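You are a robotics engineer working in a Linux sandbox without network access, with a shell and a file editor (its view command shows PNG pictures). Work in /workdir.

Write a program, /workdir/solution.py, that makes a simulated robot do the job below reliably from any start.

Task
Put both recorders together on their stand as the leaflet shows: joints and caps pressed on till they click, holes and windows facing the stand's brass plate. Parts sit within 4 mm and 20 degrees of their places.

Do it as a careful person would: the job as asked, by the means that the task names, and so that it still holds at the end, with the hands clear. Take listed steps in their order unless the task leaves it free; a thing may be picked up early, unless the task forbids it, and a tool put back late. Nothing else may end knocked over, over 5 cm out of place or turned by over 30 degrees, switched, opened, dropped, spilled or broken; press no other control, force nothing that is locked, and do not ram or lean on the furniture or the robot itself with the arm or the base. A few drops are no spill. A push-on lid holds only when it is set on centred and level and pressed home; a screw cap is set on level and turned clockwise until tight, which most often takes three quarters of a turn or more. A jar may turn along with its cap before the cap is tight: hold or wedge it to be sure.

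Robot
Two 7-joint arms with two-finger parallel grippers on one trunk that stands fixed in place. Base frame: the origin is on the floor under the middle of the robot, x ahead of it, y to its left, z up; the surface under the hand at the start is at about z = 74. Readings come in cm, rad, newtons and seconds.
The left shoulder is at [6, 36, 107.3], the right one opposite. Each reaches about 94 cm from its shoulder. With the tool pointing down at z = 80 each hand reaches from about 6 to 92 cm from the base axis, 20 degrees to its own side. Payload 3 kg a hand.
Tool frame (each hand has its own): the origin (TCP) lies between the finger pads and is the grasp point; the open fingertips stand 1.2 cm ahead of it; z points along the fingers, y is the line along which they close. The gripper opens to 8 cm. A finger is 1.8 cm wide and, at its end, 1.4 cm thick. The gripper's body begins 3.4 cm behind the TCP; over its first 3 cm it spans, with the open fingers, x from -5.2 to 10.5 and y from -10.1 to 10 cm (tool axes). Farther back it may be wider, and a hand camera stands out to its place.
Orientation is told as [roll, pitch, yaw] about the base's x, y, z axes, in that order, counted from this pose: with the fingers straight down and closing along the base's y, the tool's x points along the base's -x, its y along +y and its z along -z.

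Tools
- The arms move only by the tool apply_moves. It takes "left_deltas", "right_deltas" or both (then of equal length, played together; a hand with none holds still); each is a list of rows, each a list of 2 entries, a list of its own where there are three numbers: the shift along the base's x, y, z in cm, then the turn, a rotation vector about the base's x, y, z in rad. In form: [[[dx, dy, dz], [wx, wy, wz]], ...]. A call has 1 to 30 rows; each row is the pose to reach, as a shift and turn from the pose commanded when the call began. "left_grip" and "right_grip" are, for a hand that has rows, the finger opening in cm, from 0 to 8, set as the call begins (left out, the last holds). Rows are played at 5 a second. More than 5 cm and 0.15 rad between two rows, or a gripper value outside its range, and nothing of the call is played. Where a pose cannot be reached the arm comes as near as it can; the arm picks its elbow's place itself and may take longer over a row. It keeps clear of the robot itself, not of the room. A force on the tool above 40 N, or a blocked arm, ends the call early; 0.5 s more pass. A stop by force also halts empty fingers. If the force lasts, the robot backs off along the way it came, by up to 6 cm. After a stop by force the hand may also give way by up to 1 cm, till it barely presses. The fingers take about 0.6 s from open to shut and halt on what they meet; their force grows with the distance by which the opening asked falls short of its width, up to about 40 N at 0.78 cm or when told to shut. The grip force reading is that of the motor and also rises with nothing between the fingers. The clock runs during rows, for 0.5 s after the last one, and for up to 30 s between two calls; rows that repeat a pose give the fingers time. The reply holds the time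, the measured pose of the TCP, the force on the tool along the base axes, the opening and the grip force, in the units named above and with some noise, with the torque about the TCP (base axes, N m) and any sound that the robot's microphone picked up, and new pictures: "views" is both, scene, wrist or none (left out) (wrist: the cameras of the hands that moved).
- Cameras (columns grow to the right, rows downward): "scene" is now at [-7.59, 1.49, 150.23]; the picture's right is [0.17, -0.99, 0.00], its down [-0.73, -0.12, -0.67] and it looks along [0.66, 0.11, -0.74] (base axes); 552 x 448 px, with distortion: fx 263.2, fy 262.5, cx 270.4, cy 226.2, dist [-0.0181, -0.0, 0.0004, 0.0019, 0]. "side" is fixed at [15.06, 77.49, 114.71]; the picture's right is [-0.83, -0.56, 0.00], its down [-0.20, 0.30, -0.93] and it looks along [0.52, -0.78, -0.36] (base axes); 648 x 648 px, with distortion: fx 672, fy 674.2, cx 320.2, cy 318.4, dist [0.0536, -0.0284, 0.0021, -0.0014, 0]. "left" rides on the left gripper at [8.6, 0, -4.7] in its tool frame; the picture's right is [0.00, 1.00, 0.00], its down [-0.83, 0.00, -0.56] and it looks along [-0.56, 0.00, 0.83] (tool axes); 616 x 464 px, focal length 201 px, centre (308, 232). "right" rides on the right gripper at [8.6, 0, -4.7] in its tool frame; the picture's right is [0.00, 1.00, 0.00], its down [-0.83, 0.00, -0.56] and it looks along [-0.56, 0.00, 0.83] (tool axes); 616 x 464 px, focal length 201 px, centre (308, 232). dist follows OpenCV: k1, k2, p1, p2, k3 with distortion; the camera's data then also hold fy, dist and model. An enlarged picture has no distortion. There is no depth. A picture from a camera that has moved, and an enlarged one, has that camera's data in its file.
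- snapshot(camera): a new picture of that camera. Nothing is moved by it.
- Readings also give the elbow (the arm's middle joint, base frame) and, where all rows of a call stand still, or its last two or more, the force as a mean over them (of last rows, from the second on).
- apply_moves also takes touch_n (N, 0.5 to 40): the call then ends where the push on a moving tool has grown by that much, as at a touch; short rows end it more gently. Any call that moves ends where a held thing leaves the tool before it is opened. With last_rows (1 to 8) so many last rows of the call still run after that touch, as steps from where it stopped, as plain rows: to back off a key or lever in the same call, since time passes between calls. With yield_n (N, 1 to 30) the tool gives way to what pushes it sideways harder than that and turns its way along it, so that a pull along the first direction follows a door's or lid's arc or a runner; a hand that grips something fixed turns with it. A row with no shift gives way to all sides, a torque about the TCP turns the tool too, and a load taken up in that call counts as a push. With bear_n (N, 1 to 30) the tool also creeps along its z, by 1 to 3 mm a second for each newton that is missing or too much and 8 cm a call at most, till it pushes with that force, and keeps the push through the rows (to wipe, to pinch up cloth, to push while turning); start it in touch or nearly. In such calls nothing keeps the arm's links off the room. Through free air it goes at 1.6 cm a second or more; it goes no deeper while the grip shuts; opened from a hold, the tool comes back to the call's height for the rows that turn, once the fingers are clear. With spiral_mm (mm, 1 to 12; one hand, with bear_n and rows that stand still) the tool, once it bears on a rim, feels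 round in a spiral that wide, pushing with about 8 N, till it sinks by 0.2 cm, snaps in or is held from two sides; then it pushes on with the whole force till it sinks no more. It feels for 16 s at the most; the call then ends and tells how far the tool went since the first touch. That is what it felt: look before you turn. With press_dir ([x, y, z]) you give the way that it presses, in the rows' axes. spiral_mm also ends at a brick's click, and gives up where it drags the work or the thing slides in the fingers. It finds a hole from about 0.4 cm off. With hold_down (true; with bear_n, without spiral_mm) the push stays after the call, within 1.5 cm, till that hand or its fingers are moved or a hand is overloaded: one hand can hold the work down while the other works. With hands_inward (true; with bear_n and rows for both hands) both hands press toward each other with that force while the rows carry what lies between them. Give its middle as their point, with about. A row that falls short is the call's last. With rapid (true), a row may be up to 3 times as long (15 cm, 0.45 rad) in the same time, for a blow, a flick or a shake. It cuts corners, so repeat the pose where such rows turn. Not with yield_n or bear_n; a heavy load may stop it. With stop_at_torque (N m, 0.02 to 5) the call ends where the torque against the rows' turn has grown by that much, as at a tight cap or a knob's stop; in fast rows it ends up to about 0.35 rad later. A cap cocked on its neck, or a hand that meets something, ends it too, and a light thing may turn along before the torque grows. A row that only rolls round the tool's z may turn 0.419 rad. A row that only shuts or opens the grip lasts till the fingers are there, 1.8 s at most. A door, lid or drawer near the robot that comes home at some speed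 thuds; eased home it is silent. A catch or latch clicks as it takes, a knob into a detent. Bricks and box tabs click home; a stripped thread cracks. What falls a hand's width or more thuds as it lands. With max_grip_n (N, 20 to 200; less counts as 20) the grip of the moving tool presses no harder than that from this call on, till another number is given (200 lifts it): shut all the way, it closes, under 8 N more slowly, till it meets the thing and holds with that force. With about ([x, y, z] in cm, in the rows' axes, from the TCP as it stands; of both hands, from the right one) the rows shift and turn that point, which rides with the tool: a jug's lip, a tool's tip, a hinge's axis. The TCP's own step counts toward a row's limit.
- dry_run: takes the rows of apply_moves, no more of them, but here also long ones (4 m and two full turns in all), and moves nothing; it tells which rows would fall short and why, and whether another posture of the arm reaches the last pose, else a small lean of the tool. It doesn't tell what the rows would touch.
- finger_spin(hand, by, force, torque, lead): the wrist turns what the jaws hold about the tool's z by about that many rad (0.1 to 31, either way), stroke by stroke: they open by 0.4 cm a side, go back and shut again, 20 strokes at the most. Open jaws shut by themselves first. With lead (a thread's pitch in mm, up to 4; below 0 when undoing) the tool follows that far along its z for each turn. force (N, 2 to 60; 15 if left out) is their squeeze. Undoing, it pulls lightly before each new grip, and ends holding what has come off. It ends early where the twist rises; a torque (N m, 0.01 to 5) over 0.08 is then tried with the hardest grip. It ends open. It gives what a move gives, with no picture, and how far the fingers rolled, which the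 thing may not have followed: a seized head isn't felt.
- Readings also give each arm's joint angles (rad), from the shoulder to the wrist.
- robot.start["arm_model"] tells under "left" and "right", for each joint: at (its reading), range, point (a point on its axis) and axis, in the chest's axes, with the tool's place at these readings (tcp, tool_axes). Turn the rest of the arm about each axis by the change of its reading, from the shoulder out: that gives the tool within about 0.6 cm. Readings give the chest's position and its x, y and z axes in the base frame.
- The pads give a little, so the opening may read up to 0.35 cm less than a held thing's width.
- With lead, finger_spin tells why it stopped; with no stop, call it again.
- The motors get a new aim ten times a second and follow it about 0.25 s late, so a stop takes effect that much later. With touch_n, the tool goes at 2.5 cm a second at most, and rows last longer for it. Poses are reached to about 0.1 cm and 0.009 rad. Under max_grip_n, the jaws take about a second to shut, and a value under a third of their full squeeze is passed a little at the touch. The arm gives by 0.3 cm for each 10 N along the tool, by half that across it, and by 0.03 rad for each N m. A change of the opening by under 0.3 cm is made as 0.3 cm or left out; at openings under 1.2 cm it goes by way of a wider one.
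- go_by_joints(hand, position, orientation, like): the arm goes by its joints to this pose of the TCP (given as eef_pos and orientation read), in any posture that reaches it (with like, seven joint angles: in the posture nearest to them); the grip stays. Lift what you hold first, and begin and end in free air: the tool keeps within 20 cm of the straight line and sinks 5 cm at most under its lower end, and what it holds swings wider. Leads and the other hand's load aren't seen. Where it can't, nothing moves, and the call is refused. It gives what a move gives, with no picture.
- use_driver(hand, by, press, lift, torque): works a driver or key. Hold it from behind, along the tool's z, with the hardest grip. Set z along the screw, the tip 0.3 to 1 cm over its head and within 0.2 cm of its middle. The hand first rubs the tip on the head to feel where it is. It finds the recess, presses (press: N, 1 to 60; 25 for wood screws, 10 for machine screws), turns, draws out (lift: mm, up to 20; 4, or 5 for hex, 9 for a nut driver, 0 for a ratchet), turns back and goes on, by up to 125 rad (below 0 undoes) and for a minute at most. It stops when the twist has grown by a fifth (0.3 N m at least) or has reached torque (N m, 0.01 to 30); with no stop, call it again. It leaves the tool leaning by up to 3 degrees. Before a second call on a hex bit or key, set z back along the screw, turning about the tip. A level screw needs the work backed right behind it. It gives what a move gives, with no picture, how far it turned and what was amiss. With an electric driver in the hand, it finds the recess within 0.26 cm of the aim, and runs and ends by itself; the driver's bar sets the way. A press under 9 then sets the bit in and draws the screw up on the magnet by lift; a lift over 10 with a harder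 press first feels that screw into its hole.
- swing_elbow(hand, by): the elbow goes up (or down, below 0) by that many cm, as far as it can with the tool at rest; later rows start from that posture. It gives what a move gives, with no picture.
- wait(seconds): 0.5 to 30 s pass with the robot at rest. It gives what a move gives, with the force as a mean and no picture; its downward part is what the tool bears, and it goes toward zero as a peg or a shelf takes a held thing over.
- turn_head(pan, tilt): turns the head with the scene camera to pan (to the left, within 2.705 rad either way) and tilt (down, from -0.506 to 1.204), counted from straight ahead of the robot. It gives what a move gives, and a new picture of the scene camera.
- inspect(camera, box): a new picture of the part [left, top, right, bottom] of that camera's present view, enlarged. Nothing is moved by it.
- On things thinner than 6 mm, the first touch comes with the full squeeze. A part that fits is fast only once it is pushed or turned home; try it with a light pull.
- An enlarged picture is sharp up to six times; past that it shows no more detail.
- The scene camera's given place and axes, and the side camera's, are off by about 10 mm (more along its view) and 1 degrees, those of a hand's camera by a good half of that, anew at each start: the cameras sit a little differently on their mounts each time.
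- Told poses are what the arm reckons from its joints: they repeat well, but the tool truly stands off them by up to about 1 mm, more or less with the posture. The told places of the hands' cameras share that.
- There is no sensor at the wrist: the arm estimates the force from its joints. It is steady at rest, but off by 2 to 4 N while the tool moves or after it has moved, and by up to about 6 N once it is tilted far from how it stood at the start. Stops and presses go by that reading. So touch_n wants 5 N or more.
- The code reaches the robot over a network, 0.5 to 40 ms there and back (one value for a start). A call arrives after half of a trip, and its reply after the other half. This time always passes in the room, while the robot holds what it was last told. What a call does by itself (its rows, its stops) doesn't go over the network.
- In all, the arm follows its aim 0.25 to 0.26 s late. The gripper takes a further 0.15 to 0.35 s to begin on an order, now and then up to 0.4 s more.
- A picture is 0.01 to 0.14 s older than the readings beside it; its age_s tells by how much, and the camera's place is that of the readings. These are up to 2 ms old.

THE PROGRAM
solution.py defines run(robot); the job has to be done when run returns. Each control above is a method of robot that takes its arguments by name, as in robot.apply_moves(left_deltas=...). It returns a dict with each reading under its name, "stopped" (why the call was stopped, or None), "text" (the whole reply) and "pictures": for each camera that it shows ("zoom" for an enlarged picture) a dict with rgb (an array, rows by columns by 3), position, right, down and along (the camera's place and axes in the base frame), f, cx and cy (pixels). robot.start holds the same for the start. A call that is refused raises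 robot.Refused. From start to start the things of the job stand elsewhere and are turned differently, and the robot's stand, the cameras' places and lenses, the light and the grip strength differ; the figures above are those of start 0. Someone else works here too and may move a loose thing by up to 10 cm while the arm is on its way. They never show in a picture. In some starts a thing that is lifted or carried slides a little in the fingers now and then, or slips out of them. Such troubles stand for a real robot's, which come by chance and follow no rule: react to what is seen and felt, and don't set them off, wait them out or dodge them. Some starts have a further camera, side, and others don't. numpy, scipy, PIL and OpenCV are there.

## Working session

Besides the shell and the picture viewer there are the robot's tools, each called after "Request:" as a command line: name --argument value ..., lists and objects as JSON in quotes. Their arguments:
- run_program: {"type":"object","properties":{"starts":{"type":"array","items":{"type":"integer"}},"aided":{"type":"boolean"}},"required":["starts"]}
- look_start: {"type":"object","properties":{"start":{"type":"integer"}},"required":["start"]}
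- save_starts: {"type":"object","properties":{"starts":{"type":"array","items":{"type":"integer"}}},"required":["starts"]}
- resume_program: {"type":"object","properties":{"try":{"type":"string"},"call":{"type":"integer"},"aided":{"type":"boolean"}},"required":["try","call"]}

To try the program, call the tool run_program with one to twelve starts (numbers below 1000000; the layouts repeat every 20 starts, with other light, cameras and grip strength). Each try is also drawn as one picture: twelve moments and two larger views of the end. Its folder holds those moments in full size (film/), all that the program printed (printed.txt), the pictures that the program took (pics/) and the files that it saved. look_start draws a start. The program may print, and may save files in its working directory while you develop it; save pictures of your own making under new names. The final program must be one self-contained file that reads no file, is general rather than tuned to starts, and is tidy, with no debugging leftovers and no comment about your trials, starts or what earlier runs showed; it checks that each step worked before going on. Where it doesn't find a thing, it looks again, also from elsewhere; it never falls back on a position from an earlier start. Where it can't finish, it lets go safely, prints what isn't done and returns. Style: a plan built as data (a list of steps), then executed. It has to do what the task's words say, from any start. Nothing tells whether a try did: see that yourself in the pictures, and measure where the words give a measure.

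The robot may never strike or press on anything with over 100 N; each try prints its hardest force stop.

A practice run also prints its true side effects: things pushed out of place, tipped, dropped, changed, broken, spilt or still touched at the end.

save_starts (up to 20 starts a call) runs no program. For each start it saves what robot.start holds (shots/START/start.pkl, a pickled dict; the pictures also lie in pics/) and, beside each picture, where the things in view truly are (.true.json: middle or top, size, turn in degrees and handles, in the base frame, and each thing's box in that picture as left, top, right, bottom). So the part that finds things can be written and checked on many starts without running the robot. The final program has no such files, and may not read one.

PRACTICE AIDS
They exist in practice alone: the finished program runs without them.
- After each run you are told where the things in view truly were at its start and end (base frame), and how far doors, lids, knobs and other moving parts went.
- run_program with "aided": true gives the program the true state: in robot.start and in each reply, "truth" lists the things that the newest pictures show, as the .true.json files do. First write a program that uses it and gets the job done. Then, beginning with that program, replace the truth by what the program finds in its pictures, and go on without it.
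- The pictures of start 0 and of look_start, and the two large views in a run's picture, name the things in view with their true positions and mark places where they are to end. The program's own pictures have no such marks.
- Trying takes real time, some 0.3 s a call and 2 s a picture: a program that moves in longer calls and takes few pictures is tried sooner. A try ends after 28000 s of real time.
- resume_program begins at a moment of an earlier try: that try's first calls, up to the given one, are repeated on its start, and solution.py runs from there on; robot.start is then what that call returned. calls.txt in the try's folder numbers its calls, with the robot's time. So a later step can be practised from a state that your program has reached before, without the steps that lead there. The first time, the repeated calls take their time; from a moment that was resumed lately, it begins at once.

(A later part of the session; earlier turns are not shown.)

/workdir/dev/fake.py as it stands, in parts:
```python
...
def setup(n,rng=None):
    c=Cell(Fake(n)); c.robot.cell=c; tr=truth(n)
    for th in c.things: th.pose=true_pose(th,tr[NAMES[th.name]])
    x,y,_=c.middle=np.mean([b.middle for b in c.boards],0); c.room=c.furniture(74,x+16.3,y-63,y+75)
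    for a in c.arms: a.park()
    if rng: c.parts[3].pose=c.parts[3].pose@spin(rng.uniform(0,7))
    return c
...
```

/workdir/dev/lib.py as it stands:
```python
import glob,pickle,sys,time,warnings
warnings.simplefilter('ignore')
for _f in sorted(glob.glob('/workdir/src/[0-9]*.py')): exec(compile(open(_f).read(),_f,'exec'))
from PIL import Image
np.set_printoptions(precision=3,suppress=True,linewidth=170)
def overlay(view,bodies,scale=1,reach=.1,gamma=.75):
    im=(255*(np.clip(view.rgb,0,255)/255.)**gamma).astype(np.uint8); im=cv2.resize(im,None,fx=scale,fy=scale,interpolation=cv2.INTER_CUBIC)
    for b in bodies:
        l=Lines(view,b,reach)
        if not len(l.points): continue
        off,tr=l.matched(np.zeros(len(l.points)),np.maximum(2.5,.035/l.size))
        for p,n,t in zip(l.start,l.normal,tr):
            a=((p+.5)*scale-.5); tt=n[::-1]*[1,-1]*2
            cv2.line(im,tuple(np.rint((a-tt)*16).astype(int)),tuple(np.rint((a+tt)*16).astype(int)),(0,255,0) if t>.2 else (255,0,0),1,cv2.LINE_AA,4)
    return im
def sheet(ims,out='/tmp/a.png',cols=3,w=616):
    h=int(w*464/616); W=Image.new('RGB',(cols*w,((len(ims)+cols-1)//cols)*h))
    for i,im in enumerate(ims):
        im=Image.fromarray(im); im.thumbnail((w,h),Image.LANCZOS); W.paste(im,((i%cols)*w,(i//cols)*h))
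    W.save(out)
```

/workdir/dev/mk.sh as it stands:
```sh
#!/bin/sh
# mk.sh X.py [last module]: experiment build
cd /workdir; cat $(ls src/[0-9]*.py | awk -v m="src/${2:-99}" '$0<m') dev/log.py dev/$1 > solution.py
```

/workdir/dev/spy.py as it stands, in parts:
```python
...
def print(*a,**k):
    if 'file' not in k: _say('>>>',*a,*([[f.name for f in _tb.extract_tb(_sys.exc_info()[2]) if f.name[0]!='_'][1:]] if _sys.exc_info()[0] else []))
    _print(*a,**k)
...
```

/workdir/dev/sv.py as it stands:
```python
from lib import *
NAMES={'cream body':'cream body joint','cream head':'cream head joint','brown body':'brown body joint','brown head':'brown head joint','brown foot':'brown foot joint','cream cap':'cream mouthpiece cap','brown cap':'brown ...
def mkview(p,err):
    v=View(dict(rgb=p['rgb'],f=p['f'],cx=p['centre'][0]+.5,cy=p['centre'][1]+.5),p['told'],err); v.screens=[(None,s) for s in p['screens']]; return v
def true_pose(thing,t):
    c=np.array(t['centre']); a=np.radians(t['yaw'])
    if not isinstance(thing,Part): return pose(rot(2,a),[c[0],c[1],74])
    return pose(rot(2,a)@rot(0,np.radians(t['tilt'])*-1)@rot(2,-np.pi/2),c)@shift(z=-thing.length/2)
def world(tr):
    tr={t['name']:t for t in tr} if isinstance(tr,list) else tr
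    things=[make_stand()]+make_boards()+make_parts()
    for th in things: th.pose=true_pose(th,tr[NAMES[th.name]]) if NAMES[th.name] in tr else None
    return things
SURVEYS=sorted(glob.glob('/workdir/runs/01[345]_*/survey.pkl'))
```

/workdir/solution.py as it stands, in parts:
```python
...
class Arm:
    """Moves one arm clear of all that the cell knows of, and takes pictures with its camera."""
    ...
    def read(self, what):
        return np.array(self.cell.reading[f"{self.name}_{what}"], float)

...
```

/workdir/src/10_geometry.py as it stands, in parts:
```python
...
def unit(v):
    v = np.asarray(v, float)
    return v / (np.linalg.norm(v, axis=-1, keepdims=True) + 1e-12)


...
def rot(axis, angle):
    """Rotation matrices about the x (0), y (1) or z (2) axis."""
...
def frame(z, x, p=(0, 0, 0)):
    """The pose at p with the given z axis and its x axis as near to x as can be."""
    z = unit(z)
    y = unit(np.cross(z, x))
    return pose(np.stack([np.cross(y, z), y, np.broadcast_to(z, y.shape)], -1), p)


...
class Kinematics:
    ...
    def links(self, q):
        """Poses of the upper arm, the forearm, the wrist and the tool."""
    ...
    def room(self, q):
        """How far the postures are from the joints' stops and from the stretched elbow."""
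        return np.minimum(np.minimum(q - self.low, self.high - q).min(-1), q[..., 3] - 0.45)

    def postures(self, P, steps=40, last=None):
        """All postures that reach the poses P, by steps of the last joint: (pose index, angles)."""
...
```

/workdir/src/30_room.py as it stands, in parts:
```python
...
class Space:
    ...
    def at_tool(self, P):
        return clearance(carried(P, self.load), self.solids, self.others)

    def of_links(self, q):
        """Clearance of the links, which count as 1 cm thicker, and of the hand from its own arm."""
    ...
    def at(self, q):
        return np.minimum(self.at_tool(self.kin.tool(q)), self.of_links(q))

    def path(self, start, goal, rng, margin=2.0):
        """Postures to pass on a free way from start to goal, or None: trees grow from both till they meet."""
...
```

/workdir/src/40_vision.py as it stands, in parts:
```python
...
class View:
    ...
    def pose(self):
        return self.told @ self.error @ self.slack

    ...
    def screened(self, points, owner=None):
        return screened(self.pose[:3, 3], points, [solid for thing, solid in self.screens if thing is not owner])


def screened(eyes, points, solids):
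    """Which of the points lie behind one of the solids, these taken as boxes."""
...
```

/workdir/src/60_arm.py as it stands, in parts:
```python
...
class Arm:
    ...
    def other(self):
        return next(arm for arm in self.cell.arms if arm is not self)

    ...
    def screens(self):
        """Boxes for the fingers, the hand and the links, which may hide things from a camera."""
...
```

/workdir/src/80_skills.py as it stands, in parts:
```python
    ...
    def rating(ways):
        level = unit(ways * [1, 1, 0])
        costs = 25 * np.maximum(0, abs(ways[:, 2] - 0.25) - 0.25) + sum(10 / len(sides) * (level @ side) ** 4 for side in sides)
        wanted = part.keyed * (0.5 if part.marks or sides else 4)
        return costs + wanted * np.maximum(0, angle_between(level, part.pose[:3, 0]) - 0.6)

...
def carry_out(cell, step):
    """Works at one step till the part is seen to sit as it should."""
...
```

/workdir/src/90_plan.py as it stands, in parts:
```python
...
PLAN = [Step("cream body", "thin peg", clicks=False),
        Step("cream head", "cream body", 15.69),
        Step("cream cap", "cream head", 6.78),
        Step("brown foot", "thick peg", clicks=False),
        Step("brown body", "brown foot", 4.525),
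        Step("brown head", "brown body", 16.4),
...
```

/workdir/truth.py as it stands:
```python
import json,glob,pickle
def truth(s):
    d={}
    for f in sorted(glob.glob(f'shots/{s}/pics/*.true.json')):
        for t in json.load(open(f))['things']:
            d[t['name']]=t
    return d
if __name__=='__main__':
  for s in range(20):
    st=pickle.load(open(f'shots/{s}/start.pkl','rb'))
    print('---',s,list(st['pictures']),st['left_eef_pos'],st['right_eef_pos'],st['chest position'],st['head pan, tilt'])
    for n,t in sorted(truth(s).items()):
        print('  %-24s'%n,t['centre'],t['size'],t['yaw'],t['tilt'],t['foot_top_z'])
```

```bash
cd /workdir; cat src/70_cell.py src/75_grasps.py
```

```text
# ---------------------------------------------------------------- the room as the robot knows it

OVERVIEWS = [(64, 22), (50, 32), (74, 12), (42, 12)]    # the middles of the areas surveyed in turn, y to each arm's side


class Cell:
    """The robot, and what is known of the things round it."""

    def __init__(self, robot):
        self.robot, self.reading, self.rng = robot, robot.start, np.random.default_rng(0)
        self.stand, self.boards, self.parts = make_stand(), make_boards(), make_parts()
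        self.things = [self.stand, *self.boards, *self.parts]
        self.arms = [Arm(self, name) for name in ("left", "right")]
        self.middle = None      # between the two boards
        self.covered = []       # the pegs and parts that have a part on them
        right = min(-54, *(arm.balls()[:, 1].min() - 10 for arm in self.arms))
        self.room = self.furniture(top=TABLE + 6, leaflet=75, right=right, left=75)

    @staticmethod
    def furniture(top, leaflet, right, left):
        """The table, the leaning leaflet with all behind it, the walls and the head's mast."""
        return [box(shift(160, 0, top - 50), (290, 400, 100)),
                box(shift(leaflet, 0, TABLE) @ pose(rot(1, 0.42)) @ shift(10, 0, 14), (20, 400, 31)),
                box(shift(leaflet + 69, 0, 100), (100, 400, 400)), box(shift(-10, 0, 120), (24, 24, 90)),
                box(shift(0, right - 50, 100), (400, 100, 400)), box(shift(0, left + 50, 100), (400, 100, 400))]

    def solids(self, without=None):
        return self.room + [solid for thing in self.things if thing is not without and thing.bearer not in self.arms
                            for solid in thing.solids()]

    def part(self, name):
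        return next(part for part in self.parts if part.name == name)

    def site(self, step):
        """The thing that the step's part goes onto, the part's pose there, and how far it slides to get there."""
        if step.onto in PEGS:
            base, point, depth = self.stand, [*PEGS[step.onto][:2], STAND_TOP], PEG_HEIGHT
        else:
            base = self.part(step.onto)
            point, depth = step.height * Z, base.length - step.height
        return base, frame(Z, -self.stand.pose[:3, 1], at(base.pose, point)), depth

    def note_done(self, step):
        """From now on the step's part moves with the stand, and hides the peg that it is on."""
        self.part(step.part).pass_to(self.stand)
        self.covered.append(step.onto)
        self.stand.shape = make_stand(self.covered).shape

    def call(self, tool, **arguments):
        reply = getattr(self.robot, tool)(**arguments)
        if "left_eef_pos" in reply:
            self.reading = reply
        for arm in self.arms:
            if (part := arm.held) and arm.gap < 1.0:
                part.bearer = part.local = None
                raise Trouble(f"the {part.name} slipped out of the fingers")
        return reply

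    def overview(self, turn):
        """Two pictures of the table from each hand."""
        scans = {}
        for arm in self.arms:
            x, y = OVERVIEWS[turn % len(OVERVIEWS)]
            centre = np.array([x, y * arm.side, TABLE + 1])
            area = centre + [(a, b, 0) for a in (-20, 20) for b in (-24, 24)]
            arm.other.park()
            scans[arm] = []
            for way in ((-0.1, 0.15 * arm.side, 1), (-0.75, -0.35 * arm.side, 1)):
                arm.bring_camera(centre, 44, near_to(way + self.rng.normal(0, 0.35 * bool(turn), 3) * [1, 1, 0]))
                scans[arm].append(scan := arm.look(area, 0))
                scan.screens = [screen for screen in scan.screens if screen[0] is None]
            if arm.white is None:
                arm.white = np.mean([scan.table_tone() for scan in scans[arm]], 0)
            for scan in scans[arm]:
                scan.white = arm.white
        return scans[self.arms[0]] + scans[self.arms[1]]

    def get_bearings(self):
        """Finds out how the cameras sit, and where the stand, the boards and the parts are."""
        for arm in self.arms:
            arm.park()
        fingers = [pair for arm in self.arms for pair in arm.look_at_fingers()]
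        fixtures = [self.stand, *self.boards]
        doubts = {thing: doubt_of(thing, 0.4) for thing in fixtures}
        doubts.update({thing: np.repeat([0.04, 0.001], 3) for _, thing in fingers})
        for turn in range(2 * len(OVERVIEWS)):
            scans = self.overview(turn)
            if self.find_fixtures(scans):
                fit(fingers + list(product(scans, fixtures)), doubts, (1.6, 1.2, 0.8, 0.8, 0.4, 0.2),
                    mounts=(0.2, 0.012), slack=(0, 0))
                if min(thing.support for thing in fixtures) > 0.8 - 0.02 * turn:
                    break
        else:
            raise Trouble("the stand and the boards were not found")
        x, y, _ = self.middle = np.mean([board.middle for board in self.boards], 0)
        self.room = self.furniture(top=TABLE, leaflet=x + 16.3, right=y - 63, left=y + 75)
        self.find_parts(scans)
        self.match_boards()

    def find_fixtures(self, scans):
        """Finds the stand and the boards, each near its last place if it has one."""
        for thing in [self.stand, *self.boards]:
            before = thing.pose
            if before is None:
                others = [board.middle for board in self.boards if board.pose is not None and thing is not self.stand]
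                spots = SPOTS[(norm(SPOTS[:, None] - np.reshape(others, (-1, 3)), axis=-1) > 20).all(1)]
            else:
                spots = SPOTS[norm(SPOTS - thing.middle, axis=1) < 16]
            if not (before is not None and settle(thing, scans, [before]) or search(thing, scans, spots, self.rng)):
                thing.pose = before
                return False
            if thing is not self.stand and before is not None and thing.pose[:3, 0] @ before[:3, 0] < 0:
                thing.pose = thing.pose @ spin(np.pi)
        return True

    def find_parts(self, scans, more=()):
        """Finds the loose parts, the large ones first: each where it was, else round the boards and the stand,
        at one of the further poses, or anywhere on the table."""
        near = cdist(SPOTS, [thing.middle for thing in (self.stand, *self.boards)]).min(1) < 18
        table = (SPOTS[:, 0] < self.middle[0] + 16) & (SPOTS[:, 0] > self.middle[0] - 36)
        for thing in [self.stand, *sorted(self.parts, key=lambda part: (not part.bearer, -part.length))]:
            if thing is not self.stand and not thing.bearer:
                before, thing.marks = thing.pose, False
                if not (before is not None and settle(thing, scans, [before])
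                        or any(search(thing, scans, SPOTS[table & area], self.rng, more) for area in (near, ~near))):
                    thing.pose = before
            for scan in scans:
                scan.account_for(thing)

    def match_boards(self):
        """Tells the boards and their ways round apart by the long parts between their posts."""
        cradled = [part for part in self.parts if part.pose is not None and part.length > 8]
        axes = np.vstack([[0 * Z]] + [apply(part.pose, part.balls()[:, :3]) for part in cradled])

        def emptiness(poses):
            posts = [at(P @ place, 0 * Z) for board, P in zip(self.boards, poses) for place, _, _ in board.blocks[1:]]
            return np.minimum(cdist(posts, axes).min(1), 3.5).sum()

        options = [np.array([board.pose for board in self.boards[::order]]) @ spin(turns)
                   for order in (1, -1) for turns in product((0, np.pi), repeat=2)]
        self.boards[0].pose, self.boards[1].pose = min(options, key=emptiness)

    def survey(self, wanted, more=()):
        """Looks over the table, from further places each time, till the wanted thing is found."""
        for turn in range(2 * len(OVERVIEWS)):
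            scans = self.overview(turn)
            fixtures_found = self.find_fixtures(scans)
            self.find_parts(scans, more)
            if fixtures_found if wanted is self.stand else wanted.pose is not None:
                return
        raise Trouble(f"the {wanted.name} was not found")

    def close_up(self, arm, part):
        scan = arm.look(part.ends)
        for thing in [self.stand, *self.parts]:
            if thing is not part:
                scan.account_for(thing)
        return scan

    def examine(self, part, goal):
        """Looks at a loose part from close by, to tell its ends apart and to find its marks; returns the pictures."""
        if part.pose is None:
            self.survey(part, [goal])
        arm = min(self.arms, key=lambda arm: norm(arm.kin.shoulder - part.middle))
        arm.other.park()
        heading = np.arctan2(part.pose[1, 2], part.pose[0, 2] + 1e-9) + 0.45
        heading += np.pi * (np.cos(heading) > 0)
        part.marks, scans = False, []
        for turn in (0, 2, 1, 3):
            arm.bring_camera([part.middle, *part.ends], 19 + 0.5 * part.length,
                             near_to(rot(2, heading + turn * np.pi / 2)[:, 0] + 0.85 * Z))
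            scans.append(self.close_up(arm, part))
            if len(scans) == 2:
                spots = SPOTS[norm((SPOTS - part.middle)[:, :2], axis=1) < 1.6]
                if not search(part, scans, spots, self.rng, [part.pose]):
                    part.pose = None
                    raise Trouble(f"the {part.name} is not where it was")
            if len(scans) >= 2:
                fit([(scan, part) for scan in scans], {part: doubt_of(part, 0.1)}, (0.25, 0.1))
                if not part.keyed or find_marks(part, scans):
                    return scans
        unseen = -sum(unit(scan.pose[:3, 3] - part.middle) for scan in scans)
        part.pose = frame(part.pose[:3, 2], unseen, part.pose[:3, 3])
        return scans


# ---------------------------------------------------------------- choosing grasps

BACK = np.array([7, 4.5, 3, 2, 1.2, 0.6])       # distances at which the way to a grasp is checked
STANDOFF = BACK[0]
TILTS = np.radians([-90, -60, -45, -30, -15, 0, 15, 30, 45, 60, 90])
TURNS = spin(np.arange(24) * np.pi / 12)
WRIST_BALLS = np.array([(0, 0, -17, 6), (0, 0, -23, 8)])
EASY = 6.0      # placings that cost less are not weighed against a change of hands


def ways_through(P, come, go):
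    """For each tool pose, the poses on a straight way to it from one direction and on from it in another."""
    come, go = (np.broadcast_to(way, P[:, :3, 3].shape)[:, None] for way in (come, go))
    return moved(P[:, None], np.concatenate([BACK[:, None] * come, 0 * come, BACK[::-1, None] * go], 1))


def all_round(part, grasps):
    """The grasps turned about the part's axis by steps, beginning with its uppermost side."""
    uppermost = spin(np.arctan2(part.pose[2, 1], part.pose[2, 0]))
    return ((uppermost @ TURNS)[:, None] @ np.array(grasps)).reshape(-1, 4, 4)


def grasps_of(part):
    """Tool poses in the part's frame at which it can be held, all round its axis, and a cost for each."""
    grasps, costs = [], []
    for site, tilt, flip, shallow in product(part.sites, TILTS, (1, -1), (0, 0.45, 0.78)):
        ahead = -np.array([np.cos(tilt), 0, np.sin(tilt)])
        grasp = frame(ahead, flip * np.cross(Y, ahead), site * Z)
        contact = 0.1 * np.sum(2 * part.radius_at(site + np.linspace(-0.8, 0.8, 17)) > part.width_at(grasp) - 0.1)
        grasp = grasp @ shift(z=-shallow)
        spare = clearance(carried(grasp, HAND_BALLS), [], part.balls())
        if spare > 0.3 and not (shallow and abs(tilt) > 1.1):
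            grasps.append(grasp)
            costs.append(1.7 - contact + 5 * shallow ** 2 + max(0, 1.2 - spare) + 0.08 * abs(site - part.pivot)
                         + 0.4 * abs(np.sin(2 * tilt)))
    return all_round(part, grasps), np.tile(costs, len(TURNS))


def rate_picking(arm, part, grasps):
    P = part.pose @ grasps
    costs, starts = arm.rate(ways_through(P, -P[:, :3, 2], Z), part.opening(grasps[0]), arm.cell.solids(part))
    return costs + 4 * abs(P[:, 2, 1]), starts


def rate_placing(arm, part, goal, grasps):
    """Costs of setting the part on its goal with each grasp, and the postures above it."""
    P = goal @ grasps
    costs, starts = arm.rate(ways_through(P, Z, -P[:, :3, 2]), part.opening(), arm.cell.solids(part))
    fingers = carried(grasps, finger_balls(part.opening()))
    costs[(fingers[..., 2] - np.minimum(fingers[..., 3], 0.9)).min(1) < 0.15] = np.inf
    return costs, starts


def plan_placing(arm, goal, any_turn):
    """The cheapest way to set the held part down as it is held: (cost, the part's pose, the posture above it)."""
    turns = TURNS if any_turn else TURNS[:1]
    costs, starts = rate_placing(arm, arm.held, goal, turns @ inv(arm.held.local))
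    best = costs.argmin()
    return costs[best], goal @ turns[best], starts[best]


def plan_handover(giver, part, given, grasps, costs):
    """The cheapest way for the other hand to take the part with one of the grasps:
    (cost, that grasp, the giver's posture, the taker's posture before it), or None."""
    cell, taker = giver.cell, giver.other
    hand = np.vstack([hand_balls(part.opening(), 0.4), finger_balls(part.opening() - 1.2), WRIST_BALLS])
    swept = np.array([shift(z=-back) for back in (0, 1, 2.5, STANDOFF)])
    in_the_way = carried(given @ swept, hand).reshape(-1, 4)
    usable = np.flatnonzero(np.isfinite(costs))
    spare = clearance(carried(grasps[usable], hand), [], in_the_way[:len(hand)])
    costs = (costs[usable] + 2 * np.maximum(0, 2.5 - spare) + 2 * grasps[usable, :3, 2] @ given[:3, 2])[spare > 0.35]
    usable = usable[spare > 0.35]
    plans = []
    for k in np.argsort(costs)[:60:3]:
        taken = grasps[usable[k]]
        if clearance(carried(taken @ swept, hand), [], in_the_way).min() < 0.3:
            continue
        spots = cell.middle * X + [-14, 0, TABLE + 20] + cell.rng.uniform(-1, 1, (300, 3)) * [6, 8, 7]
        H = pose(Rotation.random(300, cell.rng).as_matrix(), spots) @ shift(z=-(given[2, 3] + taken[2, 3]) / 2)
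        H = H[((H @ taken - H @ given)[:, 1, 2] * giver.side > 0.3)
              & (clearance(carried(H, part.balls()), cell.solids(part)) > 3)]
        giving, give_at = giver.rate(ways_through(H @ given, 0 * Z, -(H @ given)[:, :3, 2]), part.opening(), cell.solids(part), 2.5)
        taking, take_at = taker.rate(ways_through(H @ taken, -(H @ taken)[:, :3, 2], 0 * Z), part.opening(), cell.solids(part), 2.5)
        for n in np.argsort(giving + taking)[:8]:
            if np.isfinite(giving[n] + taking[n]):
                postures = {giver: give_at[n], taker: taker.kin.follow(take_at[n], H[n] @ taken)[0][0]}
                if all(Space(arm.kin, hand, [], arm.other.balls(postures[arm.other], hand_balls(4))).of_links(q) > 2
                       for arm, q in postures.items()):
                    plans.append((costs[k] + giving[n] + taking[n], taken, give_at[n], take_at[n]))
                    break
        if len(plans) == 3:
            break
    return min(plans, key=lambda plan: plan[0], default=None)


def placing_costs(arm, part, goal, grasps, wanted, any_turn):
    """The costs of placing with the wanted ones of all the grasps, if need be in the turn that suits best."""
    wanted, costs = wanted.reshape(len(TURNS), -1), np.full(len(grasps), np.inf)
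    rated = np.flatnonzero(wanted.any(0) & (np.arange(len(TURNS)) % 2 == 0)[:, None] if any_turn else wanted)
    costs[rated] = rate_placing(arm, part, goal, grasps[rated])[0]
    return np.tile(costs.reshape(wanted.shape).min(0), len(TURNS)) if any_turn else costs


def taking_costs(arm, part, goal, grasps, flaws):
    return flaws + placing_costs(arm, part, goal, grasps, flaws < 2.5, not part.keyed)


def plan_picking_by_ends(cell, part):
    """For a short part that is hemmed in, and has to be laid somewhere else first."""
    grasps = all_round(part, [frame(-X, flip * Y, part.pivot * Z) @ shift(z=-shallow)
                              for flip in (1, -1) for shallow in (0.45, 0.78)])
    costs, starts = zip(*(rate_picking(arm, part, grasps) for arm in cell.arms))
    if part.length > 7 or not np.isfinite(costs).any():
        raise Trouble(f"the fingers cannot get at the {part.name}")
    a, g = divmod(np.argmin(costs), len(grasps))
    return cell.arms[a], grasps[g], starts[a][g]


def plan_picking(cell, part, goal, loose_fit):
    """The arm, the grasp and the posture before it with which the part gets to its goal most easily."""
    grasps, flaws = grasps_of(part)
    picking, starts = zip(*(rate_picking(arm, part, grasps) for arm in cell.arms))
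    picking = np.array(picking) + flaws
    if not np.isfinite(picking).any():
        return plan_picking_by_ends(cell, part)
    options = [(picking.min() + 100, picking.argmin())]

    def weigh_placing(any_turn, extra):
        placing = np.array([placing_costs(arm, part, goal, grasps, costs < picking.min() + 8, any_turn)
                            for arm, costs in zip(cell.arms, picking)])
        total = picking + placing + 4 * (placing > EASY) + extra
        options.append((total.min(), total.argmin()))

    weigh_placing(not part.marks, 0)
    if loose_fit and part.marks and min(options)[0] > picking.min() + EASY:
        weigh_placing(True, 2 * EASY)
    if min(options)[0] > picking.min() + (4 if loose_fit else 1) * EASY:
        taking = [taking_costs(arm.other, part, goal, grasps, flaws) for arm in cell.arms]
        tried, enough = [], len(options) + 2
        for flat in np.argsort(picking.ravel())[:np.isfinite(picking).sum()]:
            a, g = divmod(flat, len(grasps))
            if len(tried) < 6 and len(options) < enough and all(a != b or abs(grasps[g] - grasps[h]).max() > 0.7 for b, h in tried):
                tried.append((a, g))
                if plan := plan_handover(cell.arms[a], part, grasps[g], grasps, taking[a]):
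                    options.append((picking[a, g] + plan[0] + 3, flat))
    a, g = divmod(min(options)[1], len(grasps))
    return cell.arms[a], grasps[g], starts[a][g]


def plan_setting_down(arm):
    """A free place on the table for the held part: (the tool's pose there, the posture above it)."""
    cell, part, count = arm.cell, arm.held, 1500
    spots = cell.middle + cell.rng.uniform(-1, 1, (count, 3)) * [16, 36, 0] - 6 * X
    toward_hand = np.arctan2(*-inv(part.local)[1::-1, 2])
    rests = np.array([frame(X, Z, (-part.pivot, 0, part.radius)) @ spin(-toward_hand), pose()])
    upright = cell.rng.random(count) < 0.3
    H = pose(rot(2, cell.rng.uniform(0, 2 * np.pi, count)), spots) @ rests[upright.astype(int)]
    free = clearance(carried(H, part.balls()), cell.solids()[1:]) > 3.5
    P = H[free] @ inv(part.local)
    costs, starts = arm.rate(ways_through(P, Z, -P[:, :3, 2]), part.opening(inv(part.local)), cell.solids(), 0.02)
    costs += upright[free] * (part.length - 8)
    if not np.isfinite(costs).any():
        raise Trouble(f"there is no place to set the {part.name} down")
    return P[costs.argmin()], starts[costs.argmin()]
```

```bash
cd /workdir; cat src/80_skills.py src/90_plan.py; cat dev/f2.py; cat dev/log.py
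```

```text
# ---------------------------------------------------------------- handling the parts

def recognised(thing):
    """Whether the last fit bore the thing out, both along and across it."""
    borne, seen = thing.tally
    return thing.support > 0.6 and (borne + 4 > 0.45 * seen).all()


def check_hold(arm):
    """Looks how the part sits in the fingers now; tells how far its ends have slid."""
    part = arm.held
    scan, before, ends = arm.look(part.ends), part.pose, part.ends
    fit([(scan, part)], {part: doubt_of(part, 0.15)}, (0.4, 0.2, 0.1))
    if not recognised(part):
        slides = arm.cell.rng.uniform(-1, 1, (3000, 6)) * [3.5, 0, 2, 0, 0.7, 0] * arm.cell.rng.random((3000, 1))
        slid = arm.pose @ pose(rot(1, slides[:, 4]), slides[:, :3]) @ inv(arm.pose) @ before
        if not settle(part, [scan], [before, *promising(part, [scan], slid, 3, arm.cell.rng)]):
            part.pose = before
    return norm(part.ends - ends, axis=1).max()


def take(arm, part, grasp):
    """From the standoff: looks whether the part is still there, goes in and shuts the fingers on it."""
    for back in (STANDOFF, 2.5):
        arm.glide(part.pose @ grasp @ shift(z=-back))
        before = part.pose
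        fit([(arm.look(part.ends), part)], {part: doubt_of(part, 0.12)}, (0.4, 0.2, 0.1))
        if not recognised(part):
            part.pose, amiss = before, "is not where it was"
            break
    else:
        amiss = "could not be reached"
        if arm.glide(part.pose @ grasp, pace=0.4, touch_n=8):
            arm.grip(0)
            if abs(arm.gap + 0.15 - part.width_at(grasp)) < 0.3:
                return part.pass_to(arm)
            amiss = "is not between the fingers as it should be"
            arm.grip(part.opening(grasp))
    arm.glide(part.pose @ grasp @ shift(z=-STANDOFF))
    raise Trouble(f"the {part.name} {amiss}")


def withdraw(arm, gap):
    arm.grip(gap)
    arm.glide(arm.pose @ shift(z=-STANDOFF), pace=1.0)


def let_go(arm):
    part = arm.held
    gap = part.opening(inv(part.local))
    part.pass_to(None)
    withdraw(arm, gap)


def fetch(cell, step, part):
    arm, grasp, posture = plan_picking(cell, part, cell.site(step)[1], not step.clicks)
    arm.other.park()
    arm.grip(part.opening(grasp))
    arm.travel([posture])
    take(arm, part, grasp)
    arm.glide(moved(arm.pose, STANDOFF * Z), pace=1.0)
    check_hold(arm)


def hand_over(giver, grasp, giving, taking):
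    part, taker = giver.held, giver.other
    taker.park()
    giver.travel([giving])
    if check_hold(giver) < 0.5:
        gap = part.opening(inv(part.local))
        taker.grip(part.opening(grasp))
        taker.travel([taking])
        take(taker, part, grasp)
        withdraw(giver, gap)


def set_down(arm):
    """Lays the held part on a free place of the table."""
    P, posture = plan_setting_down(arm)
    arm.other.park()
    arm.travel([posture])
    arm.glide(moved(P, 1.5 * Z))
    arm.glide(P, pace=0.2, touch_n=6)
    let_go(arm)


def press(arm, seat, step, depth):
    """Pushes the tool down to the pose seat, till the joint clicks or stands firm, and takes the load off again;
    tells whether the part has gone on rather than come to rest on a rim."""
    def short():
        return arm.pose[2, 3] - seat[2, 3]

    at_rest = arm.force
    arm.glide(moved(seat, (0.9 if step.clicks else 0.2) * Z), pace=0.3, touch_n=6)
    if not step.clicks and short() > 1:
        arm.rows(np.zeros((5, 6)), bear_n=10, spiral_mm=2, press_dir=[0, 0, -1])
    aim, clicked = arm.pose[2, 3], False
    while aim > seat[2, 3] - 3:
        aim -= 0.2
        clicked = "snap" in (reply := arm.rows([[0, 0, -0.2, 0, 0, 0]] * 3))["text"]
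        if reply["stopped"]:
            aim = arm.pose[2, 3]
        if clicked or reply["stopped"] or (arm.force - at_rest)[2] > (31 if step.clicks else 9):
            break
    arm.rows([[0, 0, (arm.pose[2, 3] - aim) * share, 0, 0, 0] for share in (0.5, 1, 1)])
    return clicked or short() < depth - 0.4


def measure(scans, part, base, joint):
    """Fits a part and the thing under it together; returns the covariance of their places against each
    other at the joint, or None if they did not both show."""
    before = part.pose, base.pose
    for scan in scans:
        scan.slack = np.eye(4)
    spread = fit(list(product(scans, (part, base))), {part: doubt_of(part, 0.2), base: doubt_of(base, 0.15)},
                 (0.6, 0.4, 0.2, 0.1))
    if not (recognised(part) and recognised(base)):
        part.pose, base.pose = before
        return None
    J = np.hstack([sign * np.c_[thing.pose[:3, :3], np.cross(thing.pose[:3, :3].T, joint - thing.middle).T]
                   for sign, thing in ((1, part), (-1, base))])
    return J @ spread[:12, :12] @ J.T


def measure_joint(helper, step, sight, reserved):
    """Looks at the held part and its place from the side, and from further sides till it is sure of how they
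    stand to each other; returns the pictures."""
    part, base = helper.other.held, helper.cell.site(step)[0]
    scans, sides = [helper.other.look(sight)], []

    def rating(ways):
        level = unit(ways * [1, 1, 0])
        costs = 25 * np.maximum(0, abs(ways[:, 2] - 0.25) - 0.25) + sum(10 / len(sides) * (level @ side) ** 4 for side in sides)
        wanted = part.keyed * (0.5 if part.marks or sides else 4)
        return costs + wanted * np.maximum(0, angle_between(level, part.pose[:3, 0]) - 0.6)

    for count in range(1, 6):
        helper.bring_camera(sight, 20 + 0.5 * part.length, rating, reserved)
        scans.append(helper.look(sight))
        sides.append(unit((scans[-1].pose[:3, 3] - sight[0]) * [1, 1, 0]))
        if count > 1:
            spread = measure(scans, part, base, sight[0])
            if spread is None and count > 2:
                break
            if spread is not None and np.linalg.eigvalsh(spread).max() < (0.012 * count) ** 2:
                return scans
    raise Trouble(f"the {part.name} and its place could not be measured")


def mount(arm, step, place, posture, any_turn):
    """Takes the held part over its place, measures it there with both cameras, and sets it on."""
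    cell, part, helper = arm.cell, arm.held, arm.other
    depth = cell.site(step)[2]
    helper.park()
    arm.travel([posture])
    if check_hold(arm) > 0.6:
        return
    arm.glide(moved(place, (depth + 1.3) * Z) @ inv(part.local))
    sight = np.vstack([place[:3, 3] + np.outer([depth + 0.6, depth - 0.5, -1.5 * step.clicks], Z), part.ends])
    reserved = arm.kin.follow([arm.q] * 2, place @ inv(part.local) @ [shift(), shift(z=-STANDOFF)])[0]
    scans = measure_joint(helper, step, sight, reserved)
    if part.keyed and not part.marks and (find_marks(part, scans) or step.clicks):
        return
    goal = cell.site(step)[1]
    seat = frame(Z, (part.pose if any_turn else goal)[:3, 0], goal[:3, 3]) @ inv(part.local)
    above = moved(seat, (depth + 0.6) * Z)
    if norm(above[:3, 3] - arm.pose[:3, 3]) > 1.5 or norm(rotvec(above[:3, :3] @ arm.pose[:3, :3].T)) > 0.2:
        return
    if not (arm.glide(above, pace=0.3) and arm.glide(above) and press(arm, seat, step, depth)):
        arm.glide(moved(above, 2 * Z), pace=0.5)
        raise Trouble(f"the {part.name} did not go onto its place")
    let_go(arm)
    part.pose = frame(Z, part.pose[:3, 0], goal[:3, 3])
    return [helper.look(sight), arm.look(sight)]


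def deliver(arm, step):
    """Takes the held part one move nearer to its place; returns pictures of it if that has set it there."""
    part, goal = arm.held, arm.cell.site(step)[1]
    cost, place, posture = plan_placing(arm, goal, not part.marks)
    options = [(cost + 4 * (cost > EASY), mount, (step, place, posture, not part.marks)), (100, set_down, ())]
    if cost > EASY and not step.clicks:
        cost, place, posture = plan_placing(arm, goal, True)
        options.append((cost + 2 * EASY, mount, (step, place, posture, True)))
    if cost > EASY and not held_by_ends(inv(part.local)):
        grasps, flaws = grasps_of(part)
        costs = taking_costs(arm.other, part, goal, grasps, flaws)
        if plan := plan_handover(arm, part, inv(part.local), grasps, costs):
            options.append((plan[0] + 3, hand_over, plan[1:]))
    _, move, arguments = min(options, key=lambda option: option[0])
    return move(arm, *arguments)


def misfit(part, goal):
    """How far the part is from its goal: sideways, in height, in lean and in turn."""
    off = inv(goal) @ part.pose
    return norm(off[:2, 3]), off[2, 3], angle_between(off[:3, 2], Z), abs(np.arctan2(off[1, 0], off[0, 0])) * part.keyed


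def carry_out(cell, step):
    """Works at one step till the part is seen to sit as it should."""
    part, troubles, scans = cell.part(step.part), 0, None
    for _ in range(30):
        try:
            if part.bearer:
                scans = deliver(part.bearer, step)
                continue
            base, goal, _ = cell.site(step)
            if not scans or measure(scans, part, base, goal[:3, 3]) is None or part.keyed and not part.marks:
                cell.examine(part, goal)
            aside, height, lean, turn = misfit(part, cell.site(step)[1])
            if aside < 0.3 and abs(height) < 0.25 and lean < 0.08 and turn < 0.2:
                return cell.note_done(step)
            scans = None
            fetch(cell, step, part)
        except Trouble as trouble:
            print(f"{part.name}: {trouble}")
            scans, troubles = None, troubles + 1
            if troubles > 6:
                break
    raise Trouble(f"the {part.name} could not be put on the {step.onto}")


# ---------------------------------------------------------------- the plan

@dataclass
class Step:
    """One picture of the leaflet: a part goes onto a peg of the stand or onto another part."""
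    part: str
    onto: str
    height: float = 0.0     # of the part's lower end above that of the part under it
    clicks: bool = True


PLAN = [Step("cream body", "thin peg", clicks=False),
        Step("cream head", "cream body", 15.69),
        Step("cream cap", "cream head", 6.78),
        Step("brown foot", "thick peg", clicks=False),
        Step("brown body", "brown foot", 4.525),
        Step("brown head", "brown body", 16.4),
        Step("brown cap", "brown head", 8.88)]


def run(robot):
    cell, to_do = Cell(robot), list(PLAN)
    try:
        cell.get_bearings()
        while to_do:
            carry_out(cell, to_do[0])
            print(f"The {to_do[0].part} sits on the {to_do.pop(0).onto}.")
    except Trouble as trouble:
        print(f"Stopped: {trouble}. Not put on: {', '.join(step.part for step in to_do)}.")
    for arm in sorted(cell.arms, key=lambda arm: arm.held is None):
        try:
            if arm.held:
                set_down(arm)
            arm.park()
        except Trouble as trouble:
            print(f"The {arm.name} hand is not clear: {trouble}.")
from fake import *
import traceback
ot=Arm.travel
def tr(s,goals):
    goals=list(goals)
    try: return ot(s,goals)
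    except Trouble:
        sp=s.space(); st=[f.name for f in traceback.extract_stack()][-4:-1]
        print('   NOWAY',st,'goals',len(goals),'start room tool %.2f links %.2f'%(sp.at_tool(s.pose),sp.of_links(s.q)),'jr %.2f'%s.kin.room(s.q),[ '%.2f'%sp.at(g) for g in goals], 'q',s.q,'p',s.pose[:3,3],'other',s.other.pose[:3,3]); raise
Arm.travel=tr
for n in map(int,sys.argv[1:]):
    c=setup(n%20,np.random.default_rng(n)); print('layout',n)
    for st,part in zip(PLAN,c.parts):
      LOG.clear(); t0=time.time()
      try: lib.carry_out(c,st)
      except Trouble as e: print('  !!',e); part.bearer=None; part.pose=c.site(st)[1]; part.pass_to(c.stand)
      if len(LOG)>2 or time.time()-t0>5: print('  %-10s'%part.name,', '.join(LOG),' t %.1f'%(time.time()-t0),flush=True)

# ======== development log
import pickle as _pk, time as _time, traceback as _tb, warnings as _w
np.set_printoptions(precision=3, suppress=True, linewidth=170)
def dump(name, obj): _pk.dump(obj, open(name + '.pkl', 'wb'))
```

```bash
cd /workdir; sh dev/mk.sh spy.py; python -c "import ast;ast.parse(open('solution.py').read())"; cat dev/fake.py; cd dev; (time python f2.py 1 7) 2>&1 | tail -20
```

```text
"""planning only: kinematic fake robot, truth in place of vision"""
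from sv import *
import lib
sys.path.insert(0,'/workdir'); import os; os.chdir('/workdir')
from truth import truth
class Fake:
    class Refused(Exception): pass
    def __init__(s,n):
        s.start=pickle.load(open(f'/workdir/shots/{n}/start.pkl','rb')); s.r={k:v for k,v in s.start.items() if k!='pictures'}; s.n=0; s.worst=9
    def set(s,h,P,q): s.r=dict(s.r); s.r[h+'_eef_pos']=P[:3,3].tolist(); s.r[h+'_orientation']=to_angles(P); s.r[h+'_joint angles']=list(q); s.n+=1; return s.r
    def go_by_joints(s,hand,position,orientation,like): return s.set(hand,from_angles(position,orientation),like)
    def apply_moves(s,**k):
        arm=[a for a in s.cell.arms if a.name+'_deltas' in k][0]; d=k[arm.name+'_deltas'][-1]; P=arm.pose; P=pose(twist([0,0,0,*d[1]])[:3,:3]@P[:3,:3],P[:3,3]+d[0])
        q,ok=arm.kin.follow(arm.q,P)
        if not ok[0]: print('   glide fails')
        r=s.set(arm.name,P,q[0])
        if arm.name+'_grip' in k:
            g=k[arm.name+'_grip']
            if g==0: p=min((p for p in s.cell.parts if p.bearer is not s.cell.stand),key=lambda p:norm(p.middle-P[:3,3])-.5*p.length*(norm(np.cross(p.pose[:3,2],p.middle-P[:3,3]))<1)); g=p.width_at(inv(p.pose)@P)-.15
            r[arm.name+'_finger_gap']=g
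        return r
LOG=[]
def nofit(pairs,doubts,*a,**k):
    for t in doubts: t.tally=np.full((2,3),50.)
    return np.eye(12)*1e-8
def nopress(arm,seat,*a): arm.glide(seat); return True
lib.fit=nofit; lib.press=nopress; Arm.look=lambda a,*b,**k:type('S',(),dict(pose=a.pose@a.mount))()
def noexamine(c,part,goal): part.marks=part.keyed; return [1]
Cell.examine=noexamine
def gdesc(g): return 'z%.1f t%.0f a%.0f s%.1f'%(g[2,3],np.degrees(np.arcsin(-np.clip(g[2,2],-1,1))),np.degrees(np.arctan2(-g[1,2],-g[0,2])),np.hypot(*g[:2,3]))+(' ENDS' if held_by_ends(g) else '')
def spy(name,f):
    o=getattr(lib,name)
    def w(*a): LOG.append(f(*a)); return o(*a)
    setattr(lib,name,w)
spy('take',lambda a,p,g:'take %s %s'%(a.name[0],gdesc(g))); spy('set_down',lambda a:'SETDOWN'); spy('mount',lambda a,st,pl,po,t:'mount'+'*'*(t and a.held.keyed))
def setup(n,rng=None):
    c=Cell(Fake(n)); c.robot.cell=c; tr=truth(n)
    for th in c.things: th.pose=true_pose(th,tr[NAMES[th.name]])
    x,y,_=c.middle=np.mean([b.middle for b in c.boards],0); c.room=c.furniture(74,x+16.3,y-63,y+75)
    for a in c.arms: a.park()
    if rng: c.parts[3].pose=c.parts[3].pose@spin(rng.uniform(0,7))
    return c
if __name__=='__main__':
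  for n in map(int,sys.argv[1:]):
    c=setup(n%20,np.random.default_rng(n)); print('layout',n)
    for st,part in zip(PLAN,c.parts):
      LOG.clear(); t0=time.time()
      try: lib.carry_out(c,st)
      except Trouble as e: print('  !!',e); part.bearer=None; part.pose=c.site(st)[1]; part.pass_to(c.stand)
      if len(LOG)>2 or time.time()-t0>5: print('  %-10s'%part.name,', '.join(LOG),' t %.1f'%(time.time()-t0),flush=True)
    print('  calls',c.robot.n)
   NOWAY ['mount', 'measure_joint', 'bring_camera'] goals 0 start room tool 4.00 links 3.00 jr 0.46 [] q [ 0.019 -0.694 -0.065  2.574 -0.044  1.261 -0.017] p [ 39.99 -38.   112.3 ] other [ 53.134   6.967 105.575]
brown head: the right arm finds no free way
   NOWAY ['mount', 'measure_joint', 'bring_camera'] goals 0 start room tool 4.00 links 3.00 jr 0.46 [] q [ 0.019 -0.694 -0.065  2.574 -0.044  1.261 -0.017] p [ 39.99 -38.   112.3 ] other [ 53.134   6.967 105.575]
brown head: the right arm finds no free way
   NOWAY ['mount', 'measure_joint', 'bring_camera'] goals 0 start room tool 4.00 links 3.00 jr 0.46 [] q [ 0.019 -0.694 -0.065  2.574 -0.044  1.261 -0.017] p [ 39.99 -38.   112.3 ] other [ 53.134   6.967 105.575]
brown head: the right arm finds no free way
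   NOWAY ['mount', 'measure_joint', 'bring_camera'] goals 0 start room tool 4.00 links 3.00 jr 0.46 [] q [ 0.019 -0.694 -0.065  2.574 -0.044  1.261 -0.017] p [ 39.99 -38.   112.3 ] other [ 53.134   6.967 105.575]
brown head: the right arm finds no free way
   NOWAY ['mount', 'measure_joint', 'bring_camera'] goals 0 start room tool 4.00 links 3.00 jr 0.46 [] q [ 0.019 -0.694 -0.065  2.574 -0.044  1.261 -0.017] p [ 39.99 -38.   112.3 ] other [ 53.134   6.967 105.575]
brown head: the right arm finds no free way
   NOWAY ['mount', 'measure_joint', 'bring_camera'] goals 0 start room tool 4.00 links 3.00 jr 0.46 [] q [ 0.019 -0.694 -0.065  2.574 -0.044  1.261 -0.017] p [ 39.99 -38.   112.3 ] other [ 53.134   6.967 105.575]
brown head: the right arm finds no free way
   NOWAY ['mount', 'measure_joint', 'bring_camera'] goals 0 start room tool 4.00 links 3.00 jr 0.46 [] q [ 0.019 -0.694 -0.065  2.574 -0.044  1.261 -0.017] p [ 39.99 -38.   112.3 ] other [ 53.134   6.967 105.575]
brown head: the right arm finds no free way
  !! the brown head could not be put on the brown body
  brown head take l z5.2 t15 a-0 s0.0, mount, mount, mount, mount, mount, mount, mount  t 4.3

real	0m48.193s
user	0m53.438s
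sys	0m1.851s
```

```bash
cd /workdir/dev; cat > f3.py <<'E'
from fake import *
import traceback
ob=Arm.bring_camera
def bc(self,points,distance,rating,reserved=()):
    try: return ob(self,points,distance,rating,reserved)
    except NoWay:
        rng, points = self.cell.rng, np.atleast_2d(points)
        ways = unit(rng.normal(size=(5000, 3)))
        eyes = points.mean(0) + ways * distance * rng.uniform(0.95, 1.25, (5000, 1))
        solids = self.cell.solids() + self.other.screens()
        hidden = [screened(eyes, point + 1.8 * unit(eyes - point), solids) for point in points]
        costs = rating(ways) + 12 * hidden[0] + 10 * np.mean(hidden, 0)
        best = np.argsort(costs * rng.uniform(0.3, 1, 5000))[:900]
        ways, eyes, costs = ways[best], eyes[best], costs[best]
        poses = frame(-ways, rng.normal(size=ways.shape), eyes) @ pose(rot(0, -0.15)) @ inv(self.mount)
        space = self.space(2.5, reserved)
        free = space.at_tool(poses) > 2.5
        index, q = self.kin.postures(poses[free], 12)
        print(points, distance, 'free',free.sum(),'post',len(q),'links',(space.of_links(q)>1).sum(), np.sort(space.of_links(q))[-5:], 'room',(self.kin.room(q)>.1).sum())
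        print('other q',self.other.q,self.other.pose,'elbow',at(self.other.kin.links(self.other.q)[0],self.other.kin.upper),'reserved',reserved, self.cell.middle)
        raise SystemExit
Arm.bring_camera=bc
for n in map(int,sys.argv[1:]):
    c=setup(n%20,np.random.default_rng(n)); print('layout',n)
    for st,part in zip(PLAN,c.parts):
      lib.carry_out(c,st)
E
python f3.py 7
```

```text
layout 7
[[ 53.134   6.967  83.   ]
 [ 53.134   6.967  81.9  ]
 [ 53.134   6.967  79.625]
 [ 53.134   6.967  83.7  ]
 [ 53.134   6.967 101.7  ]] 29.0 free 316 post 611 links 11 [2.044 3.    3.    3.    3.   ] room 462
other q [ 0.895  0.835 -0.102  1.37  -0.671  2.035 -0.618] [[-0.027  0.995 -0.101 53.134]
 [ 0.257  0.105  0.961  6.967]
 [ 0.966  0.    -0.259 94.2  ]
 [ 0.     0.     0.     1.   ]] elbow [ 24.75   13.958 122.429] reserved [[ 0.89   0.878 -0.099  1.36  -0.66   2.008 -0.595]
 [ 0.944  1.1   -0.109  0.92  -0.667  2.213 -0.713]] [60.6   8.25 74.  ]
```

```bash
cd /workdir/dev; cat ../truth.py; cat sv.py lib.py; cat > lay.py <<'E'
import sys; sys.path.insert(0,'/workdir'); import os; os.chdir('/workdir')
from truth import truth
import numpy as np
for n in range(20):
    t=truth(n); a,b,s=(t[k] for k in('sopranino parts board','descant parts board','recorder stand'))
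    m=(np.array(a['centre'])+b['centre'])/2
    print(n,np.round(m[:2],1),'|',*['%s %d'%(np.round((np.array(k['centre'])-m)[:2],1),k['yaw']) for k in (a,b,s)])
E
python lay.py
```

```text
import json,glob,pickle
def truth(s):
    d={}
    for f in sorted(glob.glob(f'shots/{s}/pics/*.true.json')):
        for t in json.load(open(f))['things']:
            d[t['name']]=t
    return d
if __name__=='__main__':
  for s in range(20):
    st=pickle.load(open(f'shots/{s}/start.pkl','rb'))
    print('---',s,list(st['pictures']),st['left_eef_pos'],st['right_eef_pos'],st['chest position'],st['head pan, tilt'])
    for n,t in sorted(truth(s).items()):
        print('  %-24s'%n,t['centre'],t['size'],t['yaw'],t['tilt'],t['foot_top_z'])
from lib import *
NAMES={'cream body':'cream body joint','cream head':'cream head joint','brown body':'brown body joint','brown head':'brown head joint','brown foot':'brown foot joint','cream cap':'cream mouthpiece cap','brown cap':'brown mouthpiece cap','stand':'recorder stand','sopranino board':'sopranino parts board','descant board':'descant parts board'}
def mkview(p,err):
    v=View(dict(rgb=p['rgb'],f=p['f'],cx=p['centre'][0]+.5,cy=p['centre'][1]+.5),p['told'],err); v.screens=[(None,s) for s in p['screens']]; return v
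def true_pose(thing,t):
    c=np.array(t['centre']); a=np.radians(t['yaw'])
    if not isinstance(thing,Part): return pose(rot(2,a),[c[0],c[1],74])
    return pose(rot(2,a)@rot(0,np.radians(t['tilt'])*-1)@rot(2,-np.pi/2),c)@shift(z=-thing.length/2)
def world(tr):
    tr={t['name']:t for t in tr} if isinstance(tr,list) else tr
    things=[make_stand()]+make_boards()+make_parts()
    for th in things: th.pose=true_pose(th,tr[NAMES[th.name]]) if NAMES[th.name] in tr else None
    return things
SURVEYS=sorted(glob.glob('/workdir/runs/01[345]_*/survey.pkl'))
import glob,pickle,sys,time,warnings
warnings.simplefilter('ignore')
for _f in sorted(glob.glob('/workdir/src/[0-9]*.py')): exec(compile(open(_f).read(),_f,'exec'))
from PIL import Image
np.set_printoptions(precision=3,suppress=True,linewidth=170)
def overlay(view,bodies,scale=1,reach=.1,gamma=.75):
    im=(255*(np.clip(view.rgb,0,255)/255.)**gamma).astype(np.uint8); im=cv2.resize(im,None,fx=scale,fy=scale,interpolation=cv2.INTER_CUBIC)
    for b in bodies:
        l=Lines(view,b,reach)
        if not len(l.points): continue
        off,tr=l.matched(np.zeros(len(l.points)),np.maximum(2.5,.035/l.size))
        for p,n,t in zip(l.start,l.normal,tr):
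            a=((p+.5)*scale-.5); tt=n[::-1]*[1,-1]*2
            cv2.line(im,tuple(np.rint((a-tt)*16).astype(int)),tuple(np.rint((a+tt)*16).astype(int)),(0,255,0) if t>.2 else (255,0,0),1,cv2.LINE_AA,4)
    return im
def sheet(ims,out='/tmp/a.png',cols=3,w=616):
    h=int(w*464/616); W=Image.new('RGB',(cols*w,((len(ims)+cols-1)//cols)*h))
    for i,im in enumerate(ims):
        im=Image.fromarray(im); im.thumbnail((w,h),Image.LANCZOS); W.paste(im,((i%cols)*w,(i//cols)*h))
    W.save(out)
0 [63.4  9. ] | [ -0.  -25.4] -89 [ 0.1 25.4] -94 [-6.6 -0.3] -55
1 [74.5  3.9] | [  0.  -24.2] -72 [ 0.  24.2] -90 [-3.2  1.1] 33
2 [76.7 -1.1] | [ -1.9 -26. ] -85 [ 1.9 26. ] -96 [-1.1  3.3] -16
3 [59.6  4.8] | [  0.4 -27. ] -78 [-0.3 27. ] -102 [-0.1  3.6] 0
4 [68.6  0.7] | [  0.1 -24.8] -96 [-0.1 24.8] -90 [-5.4  0.1] 122
5 [75.   0.8] | [  1.1 -26.8] -99 [-1.1 26.8] -115 [-9.9  0.2] -14
6 [ 59.1 -10.2] | [  0.6 -25.7] -85 [-0.6 25.7] -90 [-2.8  3.1] -23
7 [60.6  8.2] | [ -1.4 -24.2] -98 [ 1.4 24.2] -98 [-2.4 -1.5] 6
8 [68.7  5. ] | [ -0.2 -24.6] -86 [ 0.2 24.6] -90 [-1.8  2.9] -81
9 [67.6  0.4] | [ -1.7 -25.2] -97 [ 1.6 25.2] -87 [-8.2 -2.2] -19
10 [75.  -4.8] | [ -0.3 -26.6] -92 [ 0.3 26.6] -98 [-5.4 -0.2] -128
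11 [69.1 -5. ] | [  0.1 -25.8] -97 [-0.2 25.8] -93 [1.3 2. ] -40
12 [75.4 -9.5] | [ -1.3 -25. ] -87 [ 1.3 25. ] -90 [-8.6 -2.4] 19
13 [74.1  3.2] | [ -0.6 -23.8] -90 [ 0.6 23.8] -82 [-2.7 -0.6] 114
14 [63.2  7.9] | [  0.  -23.7] -88 [-0.1 23.7] -101 [-4.7 -3.2] -157
15 [70.1 -7. ] | [ -0.2 -23.6] -100 [ 0.2 23.6] -77 [-0.1 -0.2] 92
16 [66.2  4. ] | [ -1.5 -25. ] -92 [ 1.4 25. ] -84 [-8.5 -1.2] 4
17 [65.6  1.6] | [ -1.  -23.2] -90 [ 1.  23.2] -78 [-0.8  1.2] -20
18 [66.4 -6.2] | [ -3.1 -25.1] -88 [ 3.2 25.1] -87 [-2.7  2.1] -155
19 [61.1 -1.4] | [ -1.7 -25.2] -80 [ 1.7 25.2] -78 [-1.2  0.7] 146
```

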